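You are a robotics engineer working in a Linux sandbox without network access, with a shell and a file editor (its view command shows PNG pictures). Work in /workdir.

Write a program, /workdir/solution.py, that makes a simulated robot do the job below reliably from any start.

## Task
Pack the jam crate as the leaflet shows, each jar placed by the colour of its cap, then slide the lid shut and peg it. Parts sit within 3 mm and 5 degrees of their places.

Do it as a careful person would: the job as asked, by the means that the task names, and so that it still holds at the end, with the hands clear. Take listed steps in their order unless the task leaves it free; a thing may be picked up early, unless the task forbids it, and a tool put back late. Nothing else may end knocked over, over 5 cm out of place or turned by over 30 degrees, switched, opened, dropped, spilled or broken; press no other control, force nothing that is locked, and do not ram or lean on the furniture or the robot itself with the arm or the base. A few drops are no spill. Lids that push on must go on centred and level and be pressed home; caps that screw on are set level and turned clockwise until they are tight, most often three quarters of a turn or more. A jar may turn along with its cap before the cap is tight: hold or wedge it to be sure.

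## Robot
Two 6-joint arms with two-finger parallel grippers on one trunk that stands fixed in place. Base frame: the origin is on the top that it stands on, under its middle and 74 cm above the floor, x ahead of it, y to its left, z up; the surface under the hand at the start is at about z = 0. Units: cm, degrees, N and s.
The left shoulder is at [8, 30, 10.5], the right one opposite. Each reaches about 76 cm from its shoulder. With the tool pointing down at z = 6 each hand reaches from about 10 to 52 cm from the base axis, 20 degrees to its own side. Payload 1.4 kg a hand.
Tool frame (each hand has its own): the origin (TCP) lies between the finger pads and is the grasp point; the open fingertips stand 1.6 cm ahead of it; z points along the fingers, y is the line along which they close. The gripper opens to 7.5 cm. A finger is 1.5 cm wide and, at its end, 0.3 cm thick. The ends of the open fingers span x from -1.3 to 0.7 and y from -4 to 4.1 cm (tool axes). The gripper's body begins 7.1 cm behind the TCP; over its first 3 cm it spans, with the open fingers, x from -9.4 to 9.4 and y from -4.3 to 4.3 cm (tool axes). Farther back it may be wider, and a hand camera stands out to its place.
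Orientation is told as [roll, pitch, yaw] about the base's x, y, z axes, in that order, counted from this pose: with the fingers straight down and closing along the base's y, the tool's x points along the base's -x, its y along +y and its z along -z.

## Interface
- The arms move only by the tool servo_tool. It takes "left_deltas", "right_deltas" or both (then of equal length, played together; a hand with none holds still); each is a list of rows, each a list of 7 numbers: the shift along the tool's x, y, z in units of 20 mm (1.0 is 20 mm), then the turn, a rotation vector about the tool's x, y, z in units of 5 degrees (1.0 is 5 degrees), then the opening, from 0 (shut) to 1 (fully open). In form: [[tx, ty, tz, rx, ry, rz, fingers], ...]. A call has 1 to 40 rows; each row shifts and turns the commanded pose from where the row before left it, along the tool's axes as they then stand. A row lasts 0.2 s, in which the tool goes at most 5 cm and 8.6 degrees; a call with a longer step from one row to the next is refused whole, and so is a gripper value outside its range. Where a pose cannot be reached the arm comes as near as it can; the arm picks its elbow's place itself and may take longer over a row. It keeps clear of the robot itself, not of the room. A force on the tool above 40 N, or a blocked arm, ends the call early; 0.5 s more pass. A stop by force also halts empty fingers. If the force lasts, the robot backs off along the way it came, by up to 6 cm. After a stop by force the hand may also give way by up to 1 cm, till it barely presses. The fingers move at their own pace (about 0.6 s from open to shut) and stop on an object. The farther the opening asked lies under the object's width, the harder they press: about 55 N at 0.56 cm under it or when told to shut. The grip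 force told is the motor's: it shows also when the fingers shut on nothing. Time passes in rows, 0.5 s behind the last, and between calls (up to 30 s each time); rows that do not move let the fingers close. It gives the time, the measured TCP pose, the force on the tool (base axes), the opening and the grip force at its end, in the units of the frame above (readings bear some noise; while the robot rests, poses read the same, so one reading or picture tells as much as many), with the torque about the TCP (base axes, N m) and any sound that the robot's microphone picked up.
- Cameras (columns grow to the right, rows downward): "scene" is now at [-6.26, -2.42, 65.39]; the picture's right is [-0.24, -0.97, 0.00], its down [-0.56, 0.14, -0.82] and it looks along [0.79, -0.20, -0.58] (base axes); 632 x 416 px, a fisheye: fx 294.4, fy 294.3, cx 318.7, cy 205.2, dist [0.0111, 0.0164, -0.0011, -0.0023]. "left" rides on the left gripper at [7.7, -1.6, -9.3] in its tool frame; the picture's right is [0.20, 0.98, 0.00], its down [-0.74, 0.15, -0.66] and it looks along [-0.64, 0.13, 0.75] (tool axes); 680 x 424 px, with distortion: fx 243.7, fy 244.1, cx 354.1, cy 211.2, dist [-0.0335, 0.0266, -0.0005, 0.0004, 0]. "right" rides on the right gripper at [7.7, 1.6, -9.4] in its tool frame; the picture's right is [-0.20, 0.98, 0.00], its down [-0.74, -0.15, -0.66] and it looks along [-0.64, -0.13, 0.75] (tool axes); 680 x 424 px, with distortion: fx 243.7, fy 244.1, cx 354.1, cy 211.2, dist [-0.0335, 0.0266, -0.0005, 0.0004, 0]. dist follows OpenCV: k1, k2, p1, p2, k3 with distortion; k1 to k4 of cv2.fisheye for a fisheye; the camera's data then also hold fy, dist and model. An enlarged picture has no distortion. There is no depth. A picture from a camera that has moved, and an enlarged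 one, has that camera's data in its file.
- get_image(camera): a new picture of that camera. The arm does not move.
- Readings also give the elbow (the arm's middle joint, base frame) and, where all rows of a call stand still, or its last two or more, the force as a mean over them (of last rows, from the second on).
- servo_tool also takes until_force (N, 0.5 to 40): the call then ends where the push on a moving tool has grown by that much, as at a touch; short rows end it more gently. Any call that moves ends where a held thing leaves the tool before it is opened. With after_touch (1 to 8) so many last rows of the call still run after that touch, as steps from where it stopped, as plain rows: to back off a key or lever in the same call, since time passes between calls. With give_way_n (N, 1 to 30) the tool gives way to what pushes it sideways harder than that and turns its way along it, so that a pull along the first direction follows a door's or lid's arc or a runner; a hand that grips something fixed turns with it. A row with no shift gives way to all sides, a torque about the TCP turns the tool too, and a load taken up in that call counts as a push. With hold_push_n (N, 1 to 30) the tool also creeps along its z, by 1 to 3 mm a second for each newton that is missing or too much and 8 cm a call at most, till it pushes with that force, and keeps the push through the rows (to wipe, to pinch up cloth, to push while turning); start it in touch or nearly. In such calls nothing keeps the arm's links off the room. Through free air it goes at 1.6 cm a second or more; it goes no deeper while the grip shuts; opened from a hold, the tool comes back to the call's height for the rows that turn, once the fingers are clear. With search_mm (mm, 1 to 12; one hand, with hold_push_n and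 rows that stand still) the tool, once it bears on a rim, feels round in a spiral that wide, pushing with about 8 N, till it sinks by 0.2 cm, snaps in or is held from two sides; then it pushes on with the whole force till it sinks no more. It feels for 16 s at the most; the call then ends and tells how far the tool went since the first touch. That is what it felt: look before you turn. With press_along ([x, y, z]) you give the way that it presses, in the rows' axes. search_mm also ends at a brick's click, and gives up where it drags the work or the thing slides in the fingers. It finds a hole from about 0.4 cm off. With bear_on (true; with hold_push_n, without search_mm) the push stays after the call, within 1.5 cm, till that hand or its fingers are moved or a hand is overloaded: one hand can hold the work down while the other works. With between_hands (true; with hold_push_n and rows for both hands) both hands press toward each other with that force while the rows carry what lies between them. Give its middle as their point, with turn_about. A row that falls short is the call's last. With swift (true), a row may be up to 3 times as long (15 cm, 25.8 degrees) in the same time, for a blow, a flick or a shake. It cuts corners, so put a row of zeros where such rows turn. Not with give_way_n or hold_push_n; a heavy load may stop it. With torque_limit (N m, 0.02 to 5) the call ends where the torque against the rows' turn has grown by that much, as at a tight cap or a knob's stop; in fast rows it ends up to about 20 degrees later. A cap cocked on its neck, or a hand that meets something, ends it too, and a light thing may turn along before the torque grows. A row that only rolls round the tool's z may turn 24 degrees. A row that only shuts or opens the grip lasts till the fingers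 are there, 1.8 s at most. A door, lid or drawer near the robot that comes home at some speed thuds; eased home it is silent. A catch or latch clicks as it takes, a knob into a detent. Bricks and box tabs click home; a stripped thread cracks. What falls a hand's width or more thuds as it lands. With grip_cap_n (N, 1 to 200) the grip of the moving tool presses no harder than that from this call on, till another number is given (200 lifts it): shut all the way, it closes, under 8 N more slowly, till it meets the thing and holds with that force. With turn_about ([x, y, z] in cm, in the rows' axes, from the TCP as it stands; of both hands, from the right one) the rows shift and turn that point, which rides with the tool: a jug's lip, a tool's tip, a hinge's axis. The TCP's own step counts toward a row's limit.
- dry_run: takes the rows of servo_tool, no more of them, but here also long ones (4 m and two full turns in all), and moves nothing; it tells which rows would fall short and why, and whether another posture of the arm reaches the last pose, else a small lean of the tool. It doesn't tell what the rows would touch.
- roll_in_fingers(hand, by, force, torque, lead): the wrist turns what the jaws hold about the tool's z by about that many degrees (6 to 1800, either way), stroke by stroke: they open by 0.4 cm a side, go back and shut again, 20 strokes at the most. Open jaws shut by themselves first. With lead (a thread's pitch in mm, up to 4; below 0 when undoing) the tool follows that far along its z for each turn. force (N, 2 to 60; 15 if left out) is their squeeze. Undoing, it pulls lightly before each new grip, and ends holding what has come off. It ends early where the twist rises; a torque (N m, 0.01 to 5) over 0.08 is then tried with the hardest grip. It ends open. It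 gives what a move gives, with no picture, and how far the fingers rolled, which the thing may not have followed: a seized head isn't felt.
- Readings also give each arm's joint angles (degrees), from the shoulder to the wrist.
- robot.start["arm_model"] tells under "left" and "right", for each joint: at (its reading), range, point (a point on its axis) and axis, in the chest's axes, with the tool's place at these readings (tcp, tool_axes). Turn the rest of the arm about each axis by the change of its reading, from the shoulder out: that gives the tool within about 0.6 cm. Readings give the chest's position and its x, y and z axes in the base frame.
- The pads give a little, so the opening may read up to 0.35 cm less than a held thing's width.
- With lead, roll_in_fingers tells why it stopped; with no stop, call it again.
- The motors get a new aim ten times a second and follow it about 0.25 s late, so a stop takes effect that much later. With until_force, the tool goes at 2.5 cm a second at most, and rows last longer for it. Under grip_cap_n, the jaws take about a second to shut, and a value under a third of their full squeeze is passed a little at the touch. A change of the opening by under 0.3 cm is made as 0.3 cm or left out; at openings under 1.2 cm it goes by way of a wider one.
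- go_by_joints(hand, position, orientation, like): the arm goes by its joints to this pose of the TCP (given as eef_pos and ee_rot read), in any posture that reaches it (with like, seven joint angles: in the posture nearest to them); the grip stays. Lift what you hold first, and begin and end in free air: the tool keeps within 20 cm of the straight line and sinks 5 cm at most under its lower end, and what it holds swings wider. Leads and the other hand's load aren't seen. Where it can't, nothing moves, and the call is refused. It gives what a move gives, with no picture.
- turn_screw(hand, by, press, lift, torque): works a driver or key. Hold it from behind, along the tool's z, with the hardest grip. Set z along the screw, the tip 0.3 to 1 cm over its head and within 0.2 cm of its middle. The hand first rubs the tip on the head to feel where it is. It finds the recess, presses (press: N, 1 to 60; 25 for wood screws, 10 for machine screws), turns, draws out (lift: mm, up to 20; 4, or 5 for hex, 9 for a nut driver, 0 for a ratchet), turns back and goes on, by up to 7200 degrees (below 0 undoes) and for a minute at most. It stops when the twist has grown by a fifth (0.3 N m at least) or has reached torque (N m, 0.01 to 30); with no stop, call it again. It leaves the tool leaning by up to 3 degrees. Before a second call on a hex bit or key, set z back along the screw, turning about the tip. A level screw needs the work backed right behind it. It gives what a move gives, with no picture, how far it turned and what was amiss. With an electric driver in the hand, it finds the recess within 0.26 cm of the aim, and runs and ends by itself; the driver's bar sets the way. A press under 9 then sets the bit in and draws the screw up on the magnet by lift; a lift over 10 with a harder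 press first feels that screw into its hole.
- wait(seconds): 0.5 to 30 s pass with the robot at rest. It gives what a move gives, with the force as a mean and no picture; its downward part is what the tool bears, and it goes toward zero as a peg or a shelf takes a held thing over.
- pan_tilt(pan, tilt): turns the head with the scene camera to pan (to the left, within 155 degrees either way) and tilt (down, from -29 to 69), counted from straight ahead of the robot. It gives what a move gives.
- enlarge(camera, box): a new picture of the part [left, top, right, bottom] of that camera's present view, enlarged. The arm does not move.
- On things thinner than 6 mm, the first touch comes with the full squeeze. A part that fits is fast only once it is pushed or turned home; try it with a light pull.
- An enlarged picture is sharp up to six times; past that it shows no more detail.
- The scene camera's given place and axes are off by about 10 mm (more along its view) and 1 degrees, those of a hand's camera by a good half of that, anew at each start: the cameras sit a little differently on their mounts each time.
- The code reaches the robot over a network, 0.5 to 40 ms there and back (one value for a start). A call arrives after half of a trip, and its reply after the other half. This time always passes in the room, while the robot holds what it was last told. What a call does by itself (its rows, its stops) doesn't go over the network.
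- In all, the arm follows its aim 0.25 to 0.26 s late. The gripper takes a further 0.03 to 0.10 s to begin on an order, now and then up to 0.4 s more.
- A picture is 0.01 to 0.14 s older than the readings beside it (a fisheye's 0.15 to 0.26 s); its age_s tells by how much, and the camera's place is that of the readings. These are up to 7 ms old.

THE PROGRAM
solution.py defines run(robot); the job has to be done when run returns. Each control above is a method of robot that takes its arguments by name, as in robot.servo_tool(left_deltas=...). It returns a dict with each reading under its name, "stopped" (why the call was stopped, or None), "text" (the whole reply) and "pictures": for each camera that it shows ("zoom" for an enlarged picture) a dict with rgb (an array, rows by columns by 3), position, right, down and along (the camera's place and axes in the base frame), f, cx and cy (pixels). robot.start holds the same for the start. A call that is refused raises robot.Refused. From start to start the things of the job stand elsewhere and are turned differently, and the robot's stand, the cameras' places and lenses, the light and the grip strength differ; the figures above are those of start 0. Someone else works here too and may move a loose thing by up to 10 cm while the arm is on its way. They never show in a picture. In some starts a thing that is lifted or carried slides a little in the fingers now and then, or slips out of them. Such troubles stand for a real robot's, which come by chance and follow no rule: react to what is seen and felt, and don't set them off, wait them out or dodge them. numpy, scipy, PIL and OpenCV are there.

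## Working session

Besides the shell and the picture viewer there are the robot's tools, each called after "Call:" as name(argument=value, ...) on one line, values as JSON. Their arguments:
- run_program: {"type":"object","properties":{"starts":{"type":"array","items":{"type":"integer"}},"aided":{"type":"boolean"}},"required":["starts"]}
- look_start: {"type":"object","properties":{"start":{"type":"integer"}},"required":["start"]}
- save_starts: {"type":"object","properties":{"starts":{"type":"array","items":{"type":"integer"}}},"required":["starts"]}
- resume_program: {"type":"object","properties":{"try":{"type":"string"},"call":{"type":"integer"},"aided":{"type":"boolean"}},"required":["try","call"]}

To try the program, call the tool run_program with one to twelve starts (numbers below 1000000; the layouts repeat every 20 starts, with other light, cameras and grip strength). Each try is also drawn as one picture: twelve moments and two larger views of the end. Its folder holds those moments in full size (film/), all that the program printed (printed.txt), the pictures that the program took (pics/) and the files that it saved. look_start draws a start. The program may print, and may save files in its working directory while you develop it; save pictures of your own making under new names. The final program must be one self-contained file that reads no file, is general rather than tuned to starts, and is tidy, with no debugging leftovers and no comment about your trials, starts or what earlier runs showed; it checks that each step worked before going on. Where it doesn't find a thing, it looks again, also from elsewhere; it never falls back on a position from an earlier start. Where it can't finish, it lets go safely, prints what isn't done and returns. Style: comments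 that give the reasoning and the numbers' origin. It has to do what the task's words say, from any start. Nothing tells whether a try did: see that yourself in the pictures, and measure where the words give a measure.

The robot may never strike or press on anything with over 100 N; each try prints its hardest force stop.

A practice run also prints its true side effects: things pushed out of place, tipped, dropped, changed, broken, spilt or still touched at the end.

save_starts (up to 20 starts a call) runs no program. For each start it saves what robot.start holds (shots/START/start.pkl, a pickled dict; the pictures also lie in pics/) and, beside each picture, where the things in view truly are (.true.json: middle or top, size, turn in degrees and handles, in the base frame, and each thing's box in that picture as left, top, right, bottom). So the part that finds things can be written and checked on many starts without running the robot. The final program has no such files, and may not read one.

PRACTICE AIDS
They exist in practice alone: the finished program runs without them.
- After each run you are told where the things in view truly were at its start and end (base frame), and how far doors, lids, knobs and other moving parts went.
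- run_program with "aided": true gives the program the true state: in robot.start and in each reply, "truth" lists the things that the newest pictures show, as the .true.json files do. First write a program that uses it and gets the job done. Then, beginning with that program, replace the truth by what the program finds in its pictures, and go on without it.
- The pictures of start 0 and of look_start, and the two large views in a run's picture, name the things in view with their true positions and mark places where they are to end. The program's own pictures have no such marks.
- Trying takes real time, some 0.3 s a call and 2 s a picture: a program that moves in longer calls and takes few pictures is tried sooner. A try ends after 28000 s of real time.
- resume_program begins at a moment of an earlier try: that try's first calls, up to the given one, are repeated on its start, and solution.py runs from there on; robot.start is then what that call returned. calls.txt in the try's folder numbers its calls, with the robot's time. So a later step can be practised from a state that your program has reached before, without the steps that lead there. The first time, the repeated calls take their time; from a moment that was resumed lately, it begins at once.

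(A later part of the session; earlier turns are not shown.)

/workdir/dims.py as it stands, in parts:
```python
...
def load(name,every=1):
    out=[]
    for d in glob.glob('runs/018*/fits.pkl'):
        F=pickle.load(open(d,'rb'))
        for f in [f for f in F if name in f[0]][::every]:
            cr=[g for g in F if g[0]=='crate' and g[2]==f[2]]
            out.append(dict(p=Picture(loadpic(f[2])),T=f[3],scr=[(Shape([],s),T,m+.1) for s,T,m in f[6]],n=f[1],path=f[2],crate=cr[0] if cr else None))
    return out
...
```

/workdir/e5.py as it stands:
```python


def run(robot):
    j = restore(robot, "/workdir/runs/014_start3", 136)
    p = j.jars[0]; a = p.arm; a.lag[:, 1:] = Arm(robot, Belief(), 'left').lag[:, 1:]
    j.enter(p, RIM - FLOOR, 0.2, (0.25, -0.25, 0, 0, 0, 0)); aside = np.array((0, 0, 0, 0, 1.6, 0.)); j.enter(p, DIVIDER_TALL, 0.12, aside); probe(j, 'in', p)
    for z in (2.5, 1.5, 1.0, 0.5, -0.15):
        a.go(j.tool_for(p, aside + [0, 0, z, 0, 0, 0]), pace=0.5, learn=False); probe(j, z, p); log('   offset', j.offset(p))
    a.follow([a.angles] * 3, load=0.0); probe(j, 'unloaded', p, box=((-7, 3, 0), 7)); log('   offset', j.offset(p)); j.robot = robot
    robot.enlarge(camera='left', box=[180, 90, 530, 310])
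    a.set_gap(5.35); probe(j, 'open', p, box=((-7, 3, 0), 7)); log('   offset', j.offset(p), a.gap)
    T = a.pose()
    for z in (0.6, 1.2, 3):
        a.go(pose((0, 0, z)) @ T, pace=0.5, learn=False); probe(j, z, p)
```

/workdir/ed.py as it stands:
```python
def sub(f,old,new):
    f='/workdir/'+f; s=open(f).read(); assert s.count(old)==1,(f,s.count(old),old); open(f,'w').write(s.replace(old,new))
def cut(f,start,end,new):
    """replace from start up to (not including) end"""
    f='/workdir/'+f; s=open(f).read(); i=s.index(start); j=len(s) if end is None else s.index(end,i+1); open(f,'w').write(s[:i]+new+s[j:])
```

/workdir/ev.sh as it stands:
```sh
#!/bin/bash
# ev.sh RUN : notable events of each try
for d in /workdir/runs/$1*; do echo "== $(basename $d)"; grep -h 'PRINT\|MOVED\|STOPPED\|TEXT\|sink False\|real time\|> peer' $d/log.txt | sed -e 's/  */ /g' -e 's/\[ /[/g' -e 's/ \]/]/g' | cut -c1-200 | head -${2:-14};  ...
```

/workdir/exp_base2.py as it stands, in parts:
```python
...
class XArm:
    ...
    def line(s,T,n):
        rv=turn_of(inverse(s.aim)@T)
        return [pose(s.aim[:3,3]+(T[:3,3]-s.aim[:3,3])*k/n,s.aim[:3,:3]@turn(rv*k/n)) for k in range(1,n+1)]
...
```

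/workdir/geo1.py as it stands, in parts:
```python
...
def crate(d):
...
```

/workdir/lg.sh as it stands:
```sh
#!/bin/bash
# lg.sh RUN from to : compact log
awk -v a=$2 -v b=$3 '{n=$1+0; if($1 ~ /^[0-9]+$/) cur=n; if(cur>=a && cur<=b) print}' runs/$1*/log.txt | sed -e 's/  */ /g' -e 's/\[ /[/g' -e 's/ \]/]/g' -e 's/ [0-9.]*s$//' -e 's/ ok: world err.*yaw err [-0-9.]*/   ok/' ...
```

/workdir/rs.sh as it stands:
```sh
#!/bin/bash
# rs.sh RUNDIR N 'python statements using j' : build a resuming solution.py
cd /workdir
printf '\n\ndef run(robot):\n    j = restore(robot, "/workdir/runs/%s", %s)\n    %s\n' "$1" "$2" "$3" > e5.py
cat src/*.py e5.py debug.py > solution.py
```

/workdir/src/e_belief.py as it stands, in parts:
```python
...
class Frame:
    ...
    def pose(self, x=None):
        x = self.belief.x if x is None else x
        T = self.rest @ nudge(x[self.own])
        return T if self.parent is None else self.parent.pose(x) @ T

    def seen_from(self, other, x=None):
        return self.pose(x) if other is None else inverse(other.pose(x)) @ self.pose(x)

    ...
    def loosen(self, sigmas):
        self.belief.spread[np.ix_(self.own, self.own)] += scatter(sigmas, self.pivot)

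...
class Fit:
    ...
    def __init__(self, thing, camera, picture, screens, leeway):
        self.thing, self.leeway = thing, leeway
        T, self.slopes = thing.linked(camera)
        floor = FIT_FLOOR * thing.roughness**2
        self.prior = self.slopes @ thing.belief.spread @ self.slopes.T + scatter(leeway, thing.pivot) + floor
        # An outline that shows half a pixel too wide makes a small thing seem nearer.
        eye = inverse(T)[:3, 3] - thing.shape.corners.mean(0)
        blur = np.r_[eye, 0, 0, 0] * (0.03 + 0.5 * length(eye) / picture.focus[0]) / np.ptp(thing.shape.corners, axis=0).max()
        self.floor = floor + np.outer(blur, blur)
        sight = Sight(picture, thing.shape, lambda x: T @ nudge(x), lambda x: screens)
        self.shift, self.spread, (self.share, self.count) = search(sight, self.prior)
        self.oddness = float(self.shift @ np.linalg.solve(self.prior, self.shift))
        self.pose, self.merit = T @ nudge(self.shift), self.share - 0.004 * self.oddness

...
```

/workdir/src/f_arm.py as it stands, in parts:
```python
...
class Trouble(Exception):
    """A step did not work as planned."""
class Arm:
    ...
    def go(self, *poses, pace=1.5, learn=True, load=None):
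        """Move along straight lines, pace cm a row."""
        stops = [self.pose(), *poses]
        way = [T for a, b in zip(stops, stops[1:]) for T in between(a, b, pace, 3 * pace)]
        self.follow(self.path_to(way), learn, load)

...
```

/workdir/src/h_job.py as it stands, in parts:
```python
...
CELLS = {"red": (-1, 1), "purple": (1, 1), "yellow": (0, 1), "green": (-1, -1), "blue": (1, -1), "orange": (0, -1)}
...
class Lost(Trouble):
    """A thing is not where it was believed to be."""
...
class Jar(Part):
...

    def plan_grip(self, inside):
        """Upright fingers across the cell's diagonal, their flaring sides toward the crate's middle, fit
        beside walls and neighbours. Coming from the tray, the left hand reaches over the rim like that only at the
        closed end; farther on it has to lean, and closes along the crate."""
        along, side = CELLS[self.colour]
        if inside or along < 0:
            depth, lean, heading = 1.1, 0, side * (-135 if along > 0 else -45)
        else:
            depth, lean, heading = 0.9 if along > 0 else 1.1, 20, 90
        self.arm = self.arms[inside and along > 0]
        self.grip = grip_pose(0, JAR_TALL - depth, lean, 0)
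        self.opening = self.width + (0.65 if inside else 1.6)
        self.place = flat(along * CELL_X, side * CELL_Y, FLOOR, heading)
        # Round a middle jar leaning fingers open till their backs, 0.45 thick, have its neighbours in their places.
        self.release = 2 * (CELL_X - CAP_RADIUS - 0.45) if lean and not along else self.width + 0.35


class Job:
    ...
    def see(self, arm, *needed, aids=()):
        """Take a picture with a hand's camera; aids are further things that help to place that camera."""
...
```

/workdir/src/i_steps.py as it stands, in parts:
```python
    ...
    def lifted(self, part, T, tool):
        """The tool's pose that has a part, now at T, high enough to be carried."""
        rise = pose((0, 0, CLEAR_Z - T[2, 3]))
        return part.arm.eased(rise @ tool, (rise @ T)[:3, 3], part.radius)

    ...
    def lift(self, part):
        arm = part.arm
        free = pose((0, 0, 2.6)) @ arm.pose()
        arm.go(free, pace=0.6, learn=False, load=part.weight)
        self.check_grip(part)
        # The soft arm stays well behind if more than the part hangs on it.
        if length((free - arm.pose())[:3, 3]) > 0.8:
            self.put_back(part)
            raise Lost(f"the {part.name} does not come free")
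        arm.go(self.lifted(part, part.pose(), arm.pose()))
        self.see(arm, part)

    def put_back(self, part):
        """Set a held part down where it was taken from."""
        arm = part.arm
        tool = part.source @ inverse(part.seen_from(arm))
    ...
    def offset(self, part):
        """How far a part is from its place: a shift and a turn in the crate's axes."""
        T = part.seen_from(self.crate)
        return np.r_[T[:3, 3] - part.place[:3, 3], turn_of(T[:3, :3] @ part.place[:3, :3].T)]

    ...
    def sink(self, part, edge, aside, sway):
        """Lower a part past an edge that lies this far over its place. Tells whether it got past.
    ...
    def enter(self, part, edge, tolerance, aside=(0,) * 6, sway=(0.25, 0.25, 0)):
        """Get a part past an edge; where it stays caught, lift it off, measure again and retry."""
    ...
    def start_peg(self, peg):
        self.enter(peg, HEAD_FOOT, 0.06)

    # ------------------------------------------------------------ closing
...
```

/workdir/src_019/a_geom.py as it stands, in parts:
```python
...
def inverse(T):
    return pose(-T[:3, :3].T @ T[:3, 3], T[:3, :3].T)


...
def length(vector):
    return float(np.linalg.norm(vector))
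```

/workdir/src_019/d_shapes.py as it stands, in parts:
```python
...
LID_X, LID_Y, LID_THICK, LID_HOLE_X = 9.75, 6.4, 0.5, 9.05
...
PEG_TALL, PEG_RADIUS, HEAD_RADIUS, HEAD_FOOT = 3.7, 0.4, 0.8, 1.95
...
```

```bash
cd /workdir && ./ev.sh 020 20 6; ./lg.sh 020_start37 300 322
```

```text
== 020_start33
78 MOVED crate [2.48 1.15 -0.41 -2.48 -2.52 3.13]
122 MOVED first short divider [0.01 0.01 -0. 0.11 -0.04 0.08]
299 STOPPED stopped in row 5 (left hand): the held thing left the tool; the commanded pose is now the measured one
299 PRINT Trouble: the left arm stopped: stopped in row 5 (left hand): the held thing left the tool; the commanded pose is now the measured one
537 PRINT The crate is packed, shut and pegged.
real time 1252
433 INSPECT | red [-0.01 0.02] 0.09 | pur [-0.02 -0.14] 0.49 | yel [0.06 -0.11] 0.41 | gre [0. 0.13] 0.42 | blu [0.04 0.18] 0.62 | ora [0.05 0.25] 0.86
433 TRUE| red [-0.05 -0.06] | pur [-0.05 -0.14] | yel [0.05 -0.15] | gre [0.05 0.04] | blu [0.05 0.16] | ora [0.05 0.25]
460 INSPECT | red [-0.01 0.03] 0.11 | pur [-0.02 -0.15] 0.50 | yel [0.06 -0.11] 0.41 | gre [0.01 0.13] 0.44 | blu [0.03 0.18] 0.60 | ora [0.05 0.08] 0.32
460 TRUE| red [-0.05 -0.06] | pur [-0.05 -0.14] | yel [0.05 -0.15] | gre [0.05 0.04] | blu [0.05 0.16] | ora [0.05 0.05]
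== 020_start37
319 MOVED blue jar [0.12 -0.03 -0.66 -0.36 -0.59 0.]
320 STOPPED stopped in row 23 (left hand): the held thing left the tool; the commanded pose is now the measured one
320 PRINT Trouble: the left arm stopped: stopped in row 23 (left hand): the held thing left the tool; the commanded pose is now the measured one
 332 t=410 > peer right 10
 339 t=418 > peer left -10
 346 t=423 > peer right 65
 353 t=432 > peer left -65
360 PRINT Trouble: the blue jar is not to be seen
 369 t=442 > peer right 10
 376 t=450 > peer left -10
 383 t=455 > peer right 65
 390 t=464 > peer left -65
397 PRINT Trouble: the blue jar is not to be seen
 406 t=474 > peer right 10
 413 t=482 > peer left -10
 420 t=487 > peer right 65
 427 t=496 > peer left -65
434 PRINT Trouble: the blue jar is not to be seen
434 PRINT Not done: blue jar, orange jar, lid, peg
real time 894
== 020_start38
323 MOVED blue jar [0.19 -0. 0.03 0.12 -2.3 -0.01]
442 PRINT Trouble: the peg does not go down
455 PRINT Trouble: the peg does not go down
474 PRINT Trouble: the peg does not go down
498 PRINT The crate is packed, shut and pegged.
real time 1178
375 INSPECT | red [-0.05 0.02] 0.17 | pur [-0.06 0.04] 0.24 | yel [0.03 0.09] 0.32 | gre [-0.03 0.1] 0.34 | blu [0.05 -0.13] 0.46 | ora [0.03 0.2] 0.66
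375 TRUE| red [-0.11 -0.06] | pur [-0.1 0.06] | yel [-0.01 0.05] | gre [-0.1 0.03] | blu [0.02 -0.14] | ora [0. 0.15]
== 020_start39
333 STOPPED stopped in row 5 (left hand): the held thing left the tool; the commanded pose is now the measured one
333 PRINT Trouble: the left arm stopped: stopped in row 5 (left hand): the held thing left the tool; the commanded pose is now the measured one
456 PRINT Trouble: the peg does not go down
462 MOVED peg [-0.44 -0.01 -0.08 -0.43 6.38 0.07]
473 PRINT Trouble: the peg does not go down
479 MOVED crate [-0.1 -0. 0.01 0. 0.03 0.09]
488 PRINT Trouble: the peg does not go down
505 PRINT Trouble: the peg does not go down
514 PRINT Not done: peg
real time 1191
386 INSPECT | red [0.01 0.03] 0.10 | pur [0.04 -0.02] 0.16 | yel [0.08 0.03] 0.29 | gre [-0.06 0.05] 0.25 | blu [-0.08 0.16] 0.58 | ora [0.05 0.17] 0.60
386 TRUE| red [-0.05 0.04] | pur [0.05 0.06] | yel [0.05 0.05] | gre [-0.05 0.04] | blu [-0.05 0.16] | ora [0.05 0.15]
 300 go left [20.22 8.13 7.77] miss [0.04 -0.11 0.21] [-0.24 -0.13 0.03] F [1.6 -0.9 3.7] gap 4.85
 301 fit green jar share 0.81 n 98 odd 1.1 shift [-0.06 -0.01 0.07 -0.03 0.11 0.02]
 301 fit green jar share 0.81 n 97 odd 0.9 shift [-0.16 -0.01 0.12 0.01 0.71 0.02] LOOSE
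   ok in crate [-6. -3.02 4.02] true [-6.1 -2.91 4.] yaw -11.0 tilt 1
 301 fit crate share 0.98 n 380 odd 12.8 shift [0.12 -0.16 0.03 0.02 -0. -0.21]
 302 fit crate share 0.97 n 573 odd 0.2 shift [-0.01 0.04 -0.03 -0.01 0.02 -0.03]
 seat None offset [-0.06 0.2 0.09 -0.01 -0.1 0.27] height 0.09
 303 t=380 > let_go green jar
 305 go left [20.41 8.17 10.49] miss [-0.05 0.14 -0.06] [0.31 0.17 0.] F [0.2 -1.2 -2.5] gap 5.35
 306 go left [20.36 8.31 16.] miss [-0.03 0.03 -0.] [0.23 0.11 -0.] F [-3.2 3.1 -3.] gap 5.35
 307 fit crate share 0.95 n 350 odd 2.1 shift [-0.11 0.01 -0.01 -0.24 0.08 0.05]
 307 fit green jar share 0.82 n 97 odd 2.8 shift [0.14 0.18 0.06 0.08 0.16 -0.01]
   ok in crate [-6.11 -2.82 3.95] true [-6.11 -2.81 4.] yaw -11.0 tilt 0
 307 t=383 > fit_part blue jar
 307 t=383 > grasp blue jar
 309 fit orange jar share 0.00 n 0 odd 0.0 shift [0. 0. 0. 0. 0. 0.]
 309 fit blue jar share 0.90 n 135 odd 2.1 shift [-0.01 0.02 0.12 0.05 -0.19 0.]
   ok in crate [-28.55 9.13 3.72] true [-28.64 9.11 3.8] yaw -55.0 tilt 0
309 cap blue jar 1.0
 310 go left [32.37 30.49 10.83] miss [-0.1 0.15 -0.08] [0.36 0.32 0.17] F [4.5 -1.5 2.1] gap 6.55
 311 fit blue jar share 0.85 n 151 odd 1.7 shift [-0.06 -0.01 0.07 0.04 -0.17 -0.01]
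   ok in crate [-28.55 9.13 3.72] true [-28.64 9.11 3.8] yaw -55.0 tilt 0
 312 go left [32.37 30.49 7.83] miss [-0.02 0.12 -0.2] [0.44 0.38 0.11] F [0.3 -0.1 1.6] gap 6.55
 313 go left [32.37 30.49 7.83] miss [-0. 0.14 -0.06] [0.24 0.09 0.14] F [3.1 -0.7 -0.8] gap 6.55
 314 go left [32.37 30.49 7.83] miss [0.03 0.07 -0.07] [0.24 0.09 -0.06] F [2.2 -0.1 0.2] gap 6.55
 315 fit blue jar share 0.92 n 152 odd 7.5 shift [-0.04 -0.11 -0.04 -0.09 0.43 0.]
   ok in crate [-28.55 9.13 3.72] true [-28.64 9.11 3.8] yaw -55.0 tilt 0
 316 t=394 > lift blue jar
 317 go left [32.39 30.61 10.39] miss [-0.13 0.11 -0.19] [0.08 0.14 0.03] F [-0.3 -0.4 -4.2] gap 4.88
 318 go left [32.26 30.72 17.61] miss [-0.03 -0.03 -0.23] [0.09 0.33 -0.07] F [-3.5 0.3 -6.] gap 4.85
 319 fit blue jar share 0.83 n 150 odd 79.9 shift [0.07 -0.02 -0.58 -0.18 -0.79 -0.]
 319 fit blue jar share 0.89 n 147 odd 2.2 shift [0.12 -0.03 -0.66 -0.36 -0.59 0.] LOOSE
319 MOVED blue jar [0.12 -0.03 -0.66 -0.36 -0.59 0.]
   ok in crate [-28.76 8.98 12.68] true [-28.93 8.9 12.8] yaw -57.0 tilt 0
 319 t=397 > bring blue jar
320 STOPPED stopped in row 23 (left hand): the held thing left the tool; the commanded pose is now the measured one
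320 PRINT Trouble: the left arm stopped: stopped in row 23 (left hand): the held thing left the tool; the commanded pose is now the measured one
 320 t=403 > recover
 321 t=404 > survey
```

```bash
cd /workdir && ./lg.sh 020_start33 290 299 | grep -v 'fit [goyp]' ; ./lg.sh 020_start39 322 333 | grep -v 'fit [gyp]'; ./lg.sh 020_start39 432 470 | grep -v 'fit [cl]'
```

```text
 290 go left [25.97 3.51 16.] miss [-0.05 0.08 0.02] [-0.08 -0.08 -0.04] F [-3.7 6.8 -5.5] gap 6.3
 291 fit crate share 0.97 n 389 odd 0.5 shift [-0.03 -0.02 -0.03 0.07 -0.05 -0.09]
   ok in crate [0.07 2.98 3.95] true [-0.05 2.9 4.] yaw -111.0 tilt 0
 291 t=387 > fit_part green jar
 291 t=387 > grasp green jar
 293 fit blue jar share 0.93 n 127 odd 1.5 shift [0.06 0.13 0.01 0.21 0.02 -0.05]
   ok in crate [-27.34 8.66 3.71] true [-27.45 8.52 3.8] yaw -55.0 tilt 0
   ok in crate [-27.19 -0.15 3.74] true [-27.3 -0.28 3.8] yaw -69.0 tilt 0
   ok in crate [-18.64 17.61 3.69] true [-18.81 17.47 3.8] yaw -83.0 tilt 0
293 cap green jar 0.98
 294 go left [41.1 21.9 10.65] miss [0.06 0.11 0.12] [-0.24 -0.12 0.24] F [1.1 -0.7 1.5] gap 6.6
   ok in crate [-18.64 17.61 3.68] true [-18.81 17.47 3.8] yaw -83.0 tilt 0
 296 go left [41.1 21.9 7.65] miss [-0.07 -0.04 -0.06] [-0.08 -0.14 0.04] F [2.4 -0.1 2.2] gap 6.6
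   ok in crate [-18.63 17.61 3.69] true [-18.81 17.47 3.8] yaw -83.0 tilt 0
 298 t=400 > lift green jar
299 STOPPED stopped in row 5 (left hand): the held thing left the tool; the commanded pose is now the measured one
299 PRINT Trouble: the left arm stopped: stopped in row 5 (left hand): the held thing left the tool; the commanded pose is now the measured one
 299 t=402 > recover
 323 go left [19.31 -3.4 10.48] miss [0.02 -0. -0.03] [0.21 -0.11 0.01] F [-0.3 1.2 -2.7] gap 5.36
 324 go left [19.33 -3.4 16.] miss [0.1 -0.1 -0.05] [0.1 -0.12 -0.01] F [-2.7 7.6 -4.8] gap 5.36
 325 fit crate share 0.93 n 455 odd 1.1 shift [0.02 -0.06 -0.02 -0.13 0.11 -0.27]
 325 fit blue jar share 0.82 n 82 odd 6.8 shift [0.09 0.26 0.14 -0.05 0. -0.]
   ok in crate [5.84 -2.9 3.95] true [5.85 -2.9 4.] yaw -57.0 tilt 0
 325 t=419 > fit_part orange jar
 325 t=419 > grasp orange jar
 327 fit orange jar share 0.91 n 138 odd 0.9 shift [0.04 0.07 0.03 0.06 -0.16 0.]
   ok in crate [-28.27 1.04 3.73] true [-28.32 1.01 3.8] yaw -71.0 tilt 0
327 cap orange jar 1.0
 328 go left [24.65 30.71 10.65] miss [-0.16 -0.01 0.14] [0.03 -0.37 0.03] F [2.8 1.8 4.2] gap 6.56
 329 fit orange jar share 0.92 n 153 odd 2.1 shift [0.05 -0.04 0.03 0.1 -0.24 -0.02]
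   ok in crate [-28.27 1.04 3.73] true [-28.32 1.01 3.8] yaw -71.0 tilt 0
 330 go left [24.65 30.71 7.65] miss [-0.11 0.04 -0.07] [0.02 0.43 0.07] F [0.7 0.9 3.7] gap 6.56
 331 fit orange jar share 0.93 n 163 odd 1.3 shift [0.02 -0. -0.09 -0.02 0.09 0.01]
   ok in crate [-28.28 1.05 3.73] true [-28.32 1.01 3.8] yaw -71.0 tilt 0
 332 t=429 > lift orange jar
333 STOPPED stopped in row 5 (left hand): the held thing left the tool; the commanded pose is now the measured one
333 PRINT Trouble: the left arm stopped: stopped in row 5 (left hand): the held thing left the tool; the commanded pose is now the measured one
 333 t=431 > recover
 433 fit peg share 0.91 n 35 odd 1.2 shift [-0.21 0.01 0.02 -0. 0.07 -0.02]
   ok in crate [38.22 4.25 2.26] true [38.23 4.47 2.3] yaw -90.0 tilt 0
 434 go right [26.23 -36.26 7.47] miss [0.08 0.02 -0.09] [0.01 -0.04 -0.01] F [0.6 -1.5 2.1] gap 4.02
 435 fit peg share 0.81 n 42 odd 1.2 shift [-0.1 0.04 -0.09 0.04 0.05 0.01]
   ok in crate [38.22 4.26 2.26] true [38.23 4.47 2.3] yaw -90.0 tilt 0
 436 go right [26.24 -36.26 4.47] miss [0.02 0.02 -0.04] [0.04 0.11 -0.1] F [-0.6 -0.6 2.1] gap 4.02
 437 fit peg share 0.85 n 43 odd 1.6 shift [-0.13 0.01 -0.07 -0.06 -0.03 0.04]
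   ok in crate [38.22 4.26 2.26] true [38.23 4.47 2.3] yaw -90.0 tilt 0
 438 t=555 > lift peg
 439 go right [26.19 -36.25 6.9] miss [0.11 0.03 0.11] [0.1 0.28 -0.03] F [-0.1 0.5 -2.7] gap 1.44
 440 go right [26.3 -36.22 14.07] miss [0.22 0.04 0.04] [-0.06 -0.19 0.26] F [0.3 -0.9 -0.4] gap 1.44
 441 fit peg share 0.99 n 29 odd 3.2 shift [-0.1 0.06 -0.1 0.46 -0.34 0.04]
   ok in crate [38.13 4.55 12.05] true [38.22 4.67 12.] yaw -90.0 tilt 0
 441 t=558 > bring peg
 443 fit peg share 0.98 n 30 odd 4.8 shift [-0.2 0.03 -0.14 -0.05 0.34 0.01]
   ok in crate [9.91 0.1 12.] true [10.2 0.08 12.1] yaw -70.0 tilt 0
 444 t=564 > line_up peg 0.06
 445 go right [22.8 -7.87 12.74] miss [-0.06 -0.13 0.03] [-0.08 0.14 -0.06] F [5.7 4.8 3.6] gap 1.44
 446 fit peg share 1.00 n 30 odd 2.7 shift [-0.14 0.02 -0.1 -0.07 0.14 0.01]
   ok in crate [9.89 -0.06 10.62] true [10.2 -0.02 10.7] yaw -70.0 tilt 0
 448 go right [22.79 -7.91 12.77] miss [-0.05 -0.11 -0.05] [-0.18 0.26 0.05] F [-0.7 -1.5 -1.4] gap 1.44
 449 go right [22.79 -7.91 12.77] miss [0.08 -0.18 -0.05] [-0.18 0.26 -0.26] F [-1.9 -1.7 -0.7] gap 1.44
 450 go right [22.79 -7.91 12.77] miss [-0.05 -0.1 -0.05] [-0.19 0.25 -0.16] F [-0.9 -0.7 -1.2] gap 1.44
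 451 go right [22.79 -7.91 12.77] miss [-0.05 -0.09 -0.05] [-0.19 0.25 -0.16] F [-1.2 -2.6 -2.1] gap 1.44
 line_up None offset [0.1 -0.06 2.35 -0.25 -0.2 -0.16] height 2.35
 451 t=570 > sink peg 1.95 
 452 go right [22.79 -7.91 11.72] miss [-0.02 -0.11 0.42] [-0.09 0.25 -0.26] F [2.9 3. 6.4] gap 1.44
 454 go right [22.79 -7.91 11.72] miss [0.08 0.02 0.06] [0.32 -0.05 -0.05] F [-0.3 -0.4 1.] gap 1.44
 sink True offset [-0.04 0.09 1.41 0.04 0.32 -0.05] height 1.41
 454 t=578 > seat peg
 455 go right [22.79 -7.91 10.22] miss [0. -0. 1.37] [0.69 -0.36 -0.33] F [1.2 1. 13.3] gap 1.44
 456 go right [22.79 -7.91 9.37] miss [-0.03 -0.02 2.17] [1.49 -0.85 -0.18] F [-0.1 -0.5 17.6] gap 1.44
456 PRINT Trouble: the peg does not go down
 456 t=581 > recover
 457 go right [22.76 -7.93 14.16] miss [0.04 -0.16 -0.03] [-0.06 0. -0.01] F [-2. -1.6 -3.5] gap 1.44
 458 fit peg share 0.99 n 28 odd 1.0 shift [-0.11 0.02 -0.09 0.03 0.07 0.04]
   ok in crate [9.88 0.05 11.96] true [10.1 -0.12 12.1] yaw -70.0 tilt 2
 458 t=582 > survey
 459 t=587 > seek crate 
 460 t=587 > fit_part peg
 460 t=587 > bring peg
 462 fit peg share 0.64 n 31 odd 4.0 shift [-0.06 -0.06 -0.08 -0.21 0.69 -0.02]
 462 fit peg share 0.91 n 29 odd 10.3 shift [-0.44 -0.01 -0.08 -0.43 6.38 0.07] LOOSE
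462 MOVED peg [-0.44 -0.01 -0.08 -0.43 6.38 0.07]
   ok in crate [9.38 0.28 12.3] true [9.8 0.27 12.6] yaw -76.0 tilt 7
 463 t=594 > line_up peg 0.06
 464 go right [22.78 -7.89 12.91] miss [-0.05 -0.16 -0.1] [-0.09 0.57 0.03] F [-2. -4. -3.] gap 1.44
 465 fit peg share 0.92 n 31 odd 1.0 shift [-0.01 0.04 -0.02 0.28 0.01 -0.]
   ok in crate [9.97 -0.05 10.53] true [10.3 -0.12 10.7] yaw -76.0 tilt 1
 467 go right [22.78 -7.89 12.92] miss [0.02 -0.12 0.02] [-0.08 -0.2 -0.13] F [-1.2 -3.1 -2.5] gap 1.44
 468 go right [22.78 -7.89 12.92] miss [-0.02 -0.09 -0.01] [0.13 0.19 -0.28] F [-1.3 -1.4 -1.1] gap 1.44
 469 go right [22.78 -7.89 12.92] miss [0.03 -0.1 -0.] [-0.18 -0.09 -0.02] F [-2.1 -2.3 -2.1] gap 1.44
 470 go right [22.78 -7.89 12.92] miss [-0. -0.09 -0.] [0.03 0.1 -0.09] F [-0.5 -0.5 0.1] gap 1.44
 line_up None offset [0.09 -0.01 2.4 -0.1 0.03 -0.09] height 2.40
 470 t=600 > sink peg 1.95 
```

```bash
cd /workdir && grep -h 'INSPECT | lid\|PROBE.*| lid\|INSPECT | peg\|PROBE.*| peg\|INSPECT | lon\|PROBE.*| lon' runs/020*/log.txt | sed -e 's/  */ /g' -e 's/PROBE true crate[^|]*/TRUE/'; python3 - <<'E'
import cv2,glob,numpy as np
d='/workdir/runs/020_start37/'
a=cv2.imread(d+'ov_309.jpg'); P=sorted(glob.glob(d+'pics/*_zoom.png')); z=cv2.imread(P[-22]) 
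import pickle
R=pickle.load(open(d+'replies.pkl','rb')); PP=[p for p in sorted(glob.glob(d+'pics/*.png')) if '/000_' not in p]; M=dict(zip([i+1 for i,(n,_) in enumerate(R) if n in('get_image','enlarge')],PP))
k=[n for n in M if n>321][0]; z=cv2.imread(M[k]); h=cv2.imread(M[319]); g=cv2.imread(M[315])
def c(im): return cv2.resize(im[40:300,220:480],(632,632),interpolation=cv2.INTER_CUBIC)
cv2.imwrite('/workdir/m.png',np.hstack([z,c(g),c(h)]))
E
```

```text
176 INSPECT | lon [0.05 0.04] 0.22 | fir [-0.05 -0.09] 0.36 | sec [-0.01 -0.01] 0.11
176 TRUE| lon [0.1 0. 0. ] | fir [-0.05 0.1 0. ] yaw 0.0 | sec [0.05 0. 0. ] yaw -1.0
506 INSPECT | lid [-0.13 -0.1 ] 0.54
506 TRUE| lid [-0.15 0.01 0.02]
537 INSPECT | peg [ 0.02 -0.01] 0.15
537 TRUE| peg [-0.1 0.07 0.07]
144 INSPECT | lon [-0.12 0.01] 0.39 | fir [-0.07 -0.03] 0.27 | sec [0.02 0. ] 0.12
144 TRUE| lon [0. 0. 0.] | fir [-0.05 -0.01 0. ] yaw 0.0 | sec [ 0.06 -0.09 0. ] yaw 0.0
142 INSPECT | lon [-0.08 0.02] 0.32 | fir [-0.03 -0.04] 0.17 | sec [-0. -0.03] 0.09
142 TRUE| lon [-0.1 -0. 0. ] | fir [-0.05 -0.01 0. ] yaw 0.0 | sec [-0.05 0. 0. ] yaw 0.0
417 INSPECT | lid [-0.13 -0.03] 0.45
417 TRUE| lid [-0.15 0.02 0.03]
498 INSPECT | peg [ 0.06 -0. ] 0.62
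498 TRUE| peg [0.1 0.05 0.07]
145 INSPECT | lon [0.09 0.02] 0.31 | fir [-0.04 -0.04] 0.19 | sec [0.08 0.01] 0.28
145 TRUE| lon [ 0. 0. -0.] | fir [-0.05 0.05 -0. ] yaw 0.0 | sec [ 0.05 0.05 -0. ] yaw 0.0
431 INSPECT | lid [-0.14 -0.02] 0.47
431 TRUE| lid [-0.15 0.01 0.02]
```

View /workdir/m.png

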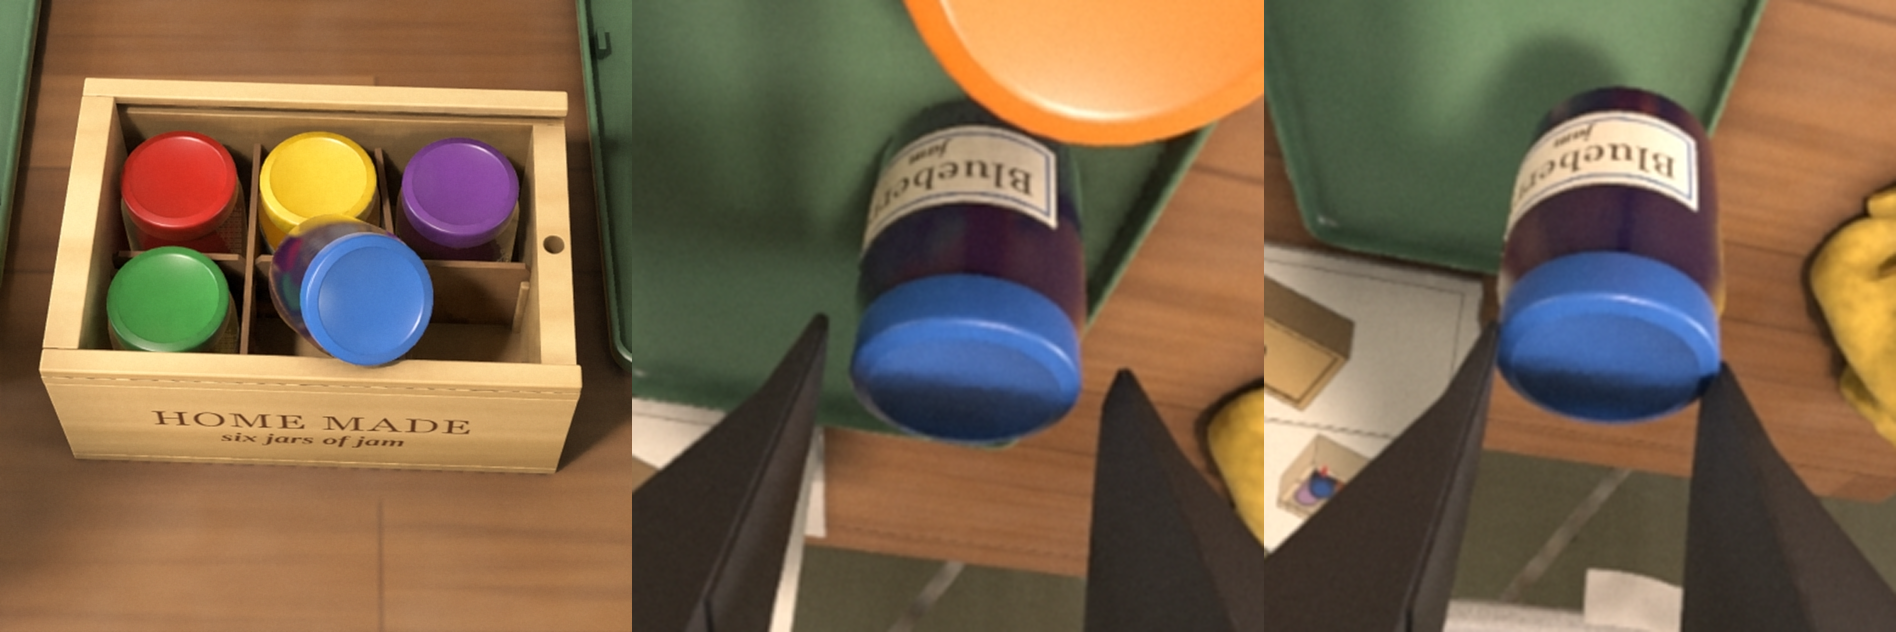

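```bash
cd /workdir && grep -n 'fit_part red\|fit_part peg' runs/020_start38/log.txt runs/020_start39/log.txt; N=$(grep 'fit_part red' runs/020_start38/log.txt | awk '{print $1}' | head -1); ./rs.sh 020_start38 $N 'p = j.jars[0]; a = j.left; j.change_to(a); j.choose_grip(p); a.opening = 0.9; a.swing(j.approach(p, p.pose())[0]); j.see(a, p); a.go(j.approach(p, p.pose())[1]); j.see(a, p)
    for d in (1.2, 1.4, 1.55, 1.7, 1.85, 2.0, 2.3):
        T = p.pose() @ grip_pose(0, JAR_TALL - d, 0, 0); a.go(T, pace=0.5); a.settle(T, 0.08); a.set_gap(0)
        print(d, "depth", round(JAR_TALL - carry(inverse(p.pose()) @ a.pose(), (0.15, 0, 1.6))[2], 2), "gap", a.gap, a.force); a.set_gap(6.6)
    robot.enlarge(camera="left", box=[240, 40, 480, 280]); j.withdraw(a)'; echo $N
```

```text
runs/020_start38/log.txt:291: 142 t=197 > fit_part red jar
runs/020_start38/log.txt:945: 417 t=532 > fit_part peg
runs/020_start38/log.txt:997: 446 t=572 > fit_part peg
runs/020_start38/log.txt:1030: 459 t=593 > fit_part peg
runs/020_start38/log.txt:1068: 478 t=624 > fit_part peg
runs/020_start39/log.txt:299: 145 t=199 > fit_part red jar
runs/020_start39/log.txt:964: 431 t=546 > fit_part peg
runs/020_start39/log.txt:1015: 460 t=587 > fit_part peg
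runs/020_start39/log.txt:1054: 477 t=610 > fit_part peg
runs/020_start39/log.txt:1091: 492 t=632 > fit_part peg
142
```

Call:
resume_program(try="020_start38", call=142, aided=true)

```text
start 38: the program ran to its end; ended at 246 s after 45 calls; force stops 0; side effects: none; picture: runs/021_start38/film.png
truly, at the start (base frame, cm): jam crate middle [23.5, -1.9, 4.5], turned -178.0 degrees; long divider middle [39.0, -30.0, 3.0], turned -90.0 degrees; short divider middle [33.5, -23.2, 3.0], turned -90.0 degrees; short divider middle [33.5, -36.8, 3.0], turned -90.0 degrees; strawberry jam jar middle [28.0, 16.6, 3.8], turned -125.0 degrees; quince jam jar middle [36.8, 25.4, 3.8], turned -111.0 degrees; plum jam jar middle [19.2, 16.6, 3.8], turned -97.0 degrees; gooseberry jam jar middle [36.8, 16.6, 3.8], turned -83.0 degrees; apricot jam jar middle [19.2, 25.4, 3.8], turned -69.0 degrees; blueberry jam jar middle [28.0, 25.4, 3.8], turned -55.0 degrees; sliding lid middle [23.0, -27.8, 3.0], turned -90.0 degrees; green tray middle [28.5, -30.0, 1.1], turned -90.0 degrees; green tray middle [28.0, 21.0, 0.8], turned -90.0 degrees; yellow t-shirt middle [38.7, 48.6, 3.4], its own corners (two of the hem, then the upper outer ends) [[38.7, 41.7, 0.2], [38.7, 47.4, 0.1], [48.0, 51.5, 0.1], [30.5, 42.7, 0.5]], the middle of its top edge [39.2, 57.7, 0.2], 21% lying open; jam crate leaflet middle [54.8, 0.0, 13.3], turned -89.0 degrees
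truly, at the end (base frame, cm): jam crate middle [23.5, -2.1, 4.5], turned -92.0 degrees; long divider middle [23.5, -2.0, 3.2], turned -92.0 degrees; short divider middle [23.6, 1.0, 3.2], turned 178.0 degrees; short divider middle [23.4, -5.1, 3.2], turned -2.0 degrees; strawberry jam jar middle [28.0, 16.6, 3.8], turned -125.0 degrees; quince jam jar middle [36.8, 25.4, 3.8], turned -111.0 degrees; plum jam jar middle [19.2, 16.6, 3.8], turned -97.0 degrees; gooseberry jam jar middle [36.8, 16.6, 3.8], turned -83.0 degrees; apricot jam jar middle [19.2, 25.4, 3.8], turned -69.0 degrees; blueberry jam jar middle [28.0, 25.4, 3.8], turned -55.0 degrees; sliding lid middle [23.0, -27.7, 3.0], turned -90.0 degrees; lid peg middle [22.5, -40.8, 2.3], turned -90.0 degrees; green tray middle [28.0, 21.0, 0.8], turned -90.0 degrees; green tray middle [28.5, -30.0, 1.1], turned -90.0 degrees; jam crate leaflet middle [54.8, 0.0, 13.3], turned -89.0 degrees; yellow t-shirt middle [38.7, 48.6, 3.4], its own corners (two of the hem, then the upper outer ends) [[38.7, 41.7, 0.2], [38.7, 47.4, 0.1], [48.0, 51.5, 0.1], [30.5, 42.7, 0.5]], the middle of its top edge [39.2, 57.7, 0.2], 21% lying open
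155 1.2 depth 1.21 gap 4.86 [ 0.  -0.4  0.4]
162 1.4 depth 1.35 gap 4.86 [0.1 0.6 2. ]
166 1.55 depth 1.51 gap 4.86 [-1.8  0.9  0.7]
169 1.7 depth 1.76 gap 4.99 [-0.1  0.   1.2]
174 1.85 depth 1.79 gap 5.02 [-1.9  0.2  0.3]
178 2.0 depth 2.07 gap 5.22 [-2.9  1.3  0.1]
183 2.3 depth 2.34 gap 5.22 [-1.6  1.5  0.1]
```

```bash
cd /workdir && python3 - <<'E'
from ed import *
sub('src/e_belief.py','''        blur = np.r_[eye, 0, 0, 0] * (0.03 + 0.5 * length(eye) / picture.focus[0]) / np.ptp(thing.shape.corners, axis=0).max()
''','''        breadth = np.ptp(thing.shape.corners[:, :2], axis=0).max()
        blur = np.r_[eye, 0, 0, 0] * (0.03 + 0.5 * length(eye) / picture.focus[0]) / breadth
''')
cut('src/h_job.py','    def plan_grip','        self.arm = self.arms','''    def plan_grip(self, inside):
        """Upright fingers across the cell's diagonal, their flaring sides toward the crate's middle, fit
        beside walls and neighbours. Coming from the tray, the left hand reaches over the rim like that only at the
        closed end; farther on it has to lean, and closes along the crate.

        A jar may slide by a centimetre while it is carried, so the grip is deep; but the glass's shoulder
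        and the dividers' tops are 1.6 under the cap's top, and a leaning fingertip dips by 0.2 more.
        """
        along, side = CELLS[self.colour]
        if inside or along < 0:
            depth, lean, heading = 1.1 if inside else 1.45, 0, side * (-135 if along > 0 else -45)
        else:
            depth, lean, heading = 1.25, 20, 90
''')
sub('src/i_steps.py','''        arm.go(self.lifted(part, part.pose(), arm.pose()))
        self.see(arm, part)
''','''        arm.go(self.lifted(part, part.pose(), arm.pose()))
        self.see(arm, part)
        if part in self.jars and (inverse(part.seen_from(arm)) - part.grip)[2, 3] > 0.35:
            self.put_back(part)
            raise Lost(f"the {part.name} has slid in the fingers and has to be gripped anew")
''')
sub('src/i_steps.py','''        self.enter(peg, HEAD_FOOT, 0.06)
''','''        """At its stop the lid's hole lies 1.5 mm short of the sill's; once in it, the peg draws the lid into line."""
        self.lid.loosen([0.2, 0, 0, 0, 0, 0])
        self.see(peg.arm, aids=[self.crate, self.lid])
        self.enter(peg, HEAD_FOOT, 0.06, (self.offset(self.lid)[0], 0, 0, 0, 0, 0))
        if not self.sink(peg, HEAD_FOOT - LID_THICK, (0,) * 6, (0.25, 0.2, 0)):
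            raise Trouble("the peg does not find the sill's hole")
''')
E
./build.sh && timeout 500 python3 mock.py 3
```

```text
402 The crate is packed, shut and pegged.
layout 3 robot time 396 calls 211 pics 191 cpu 17
```

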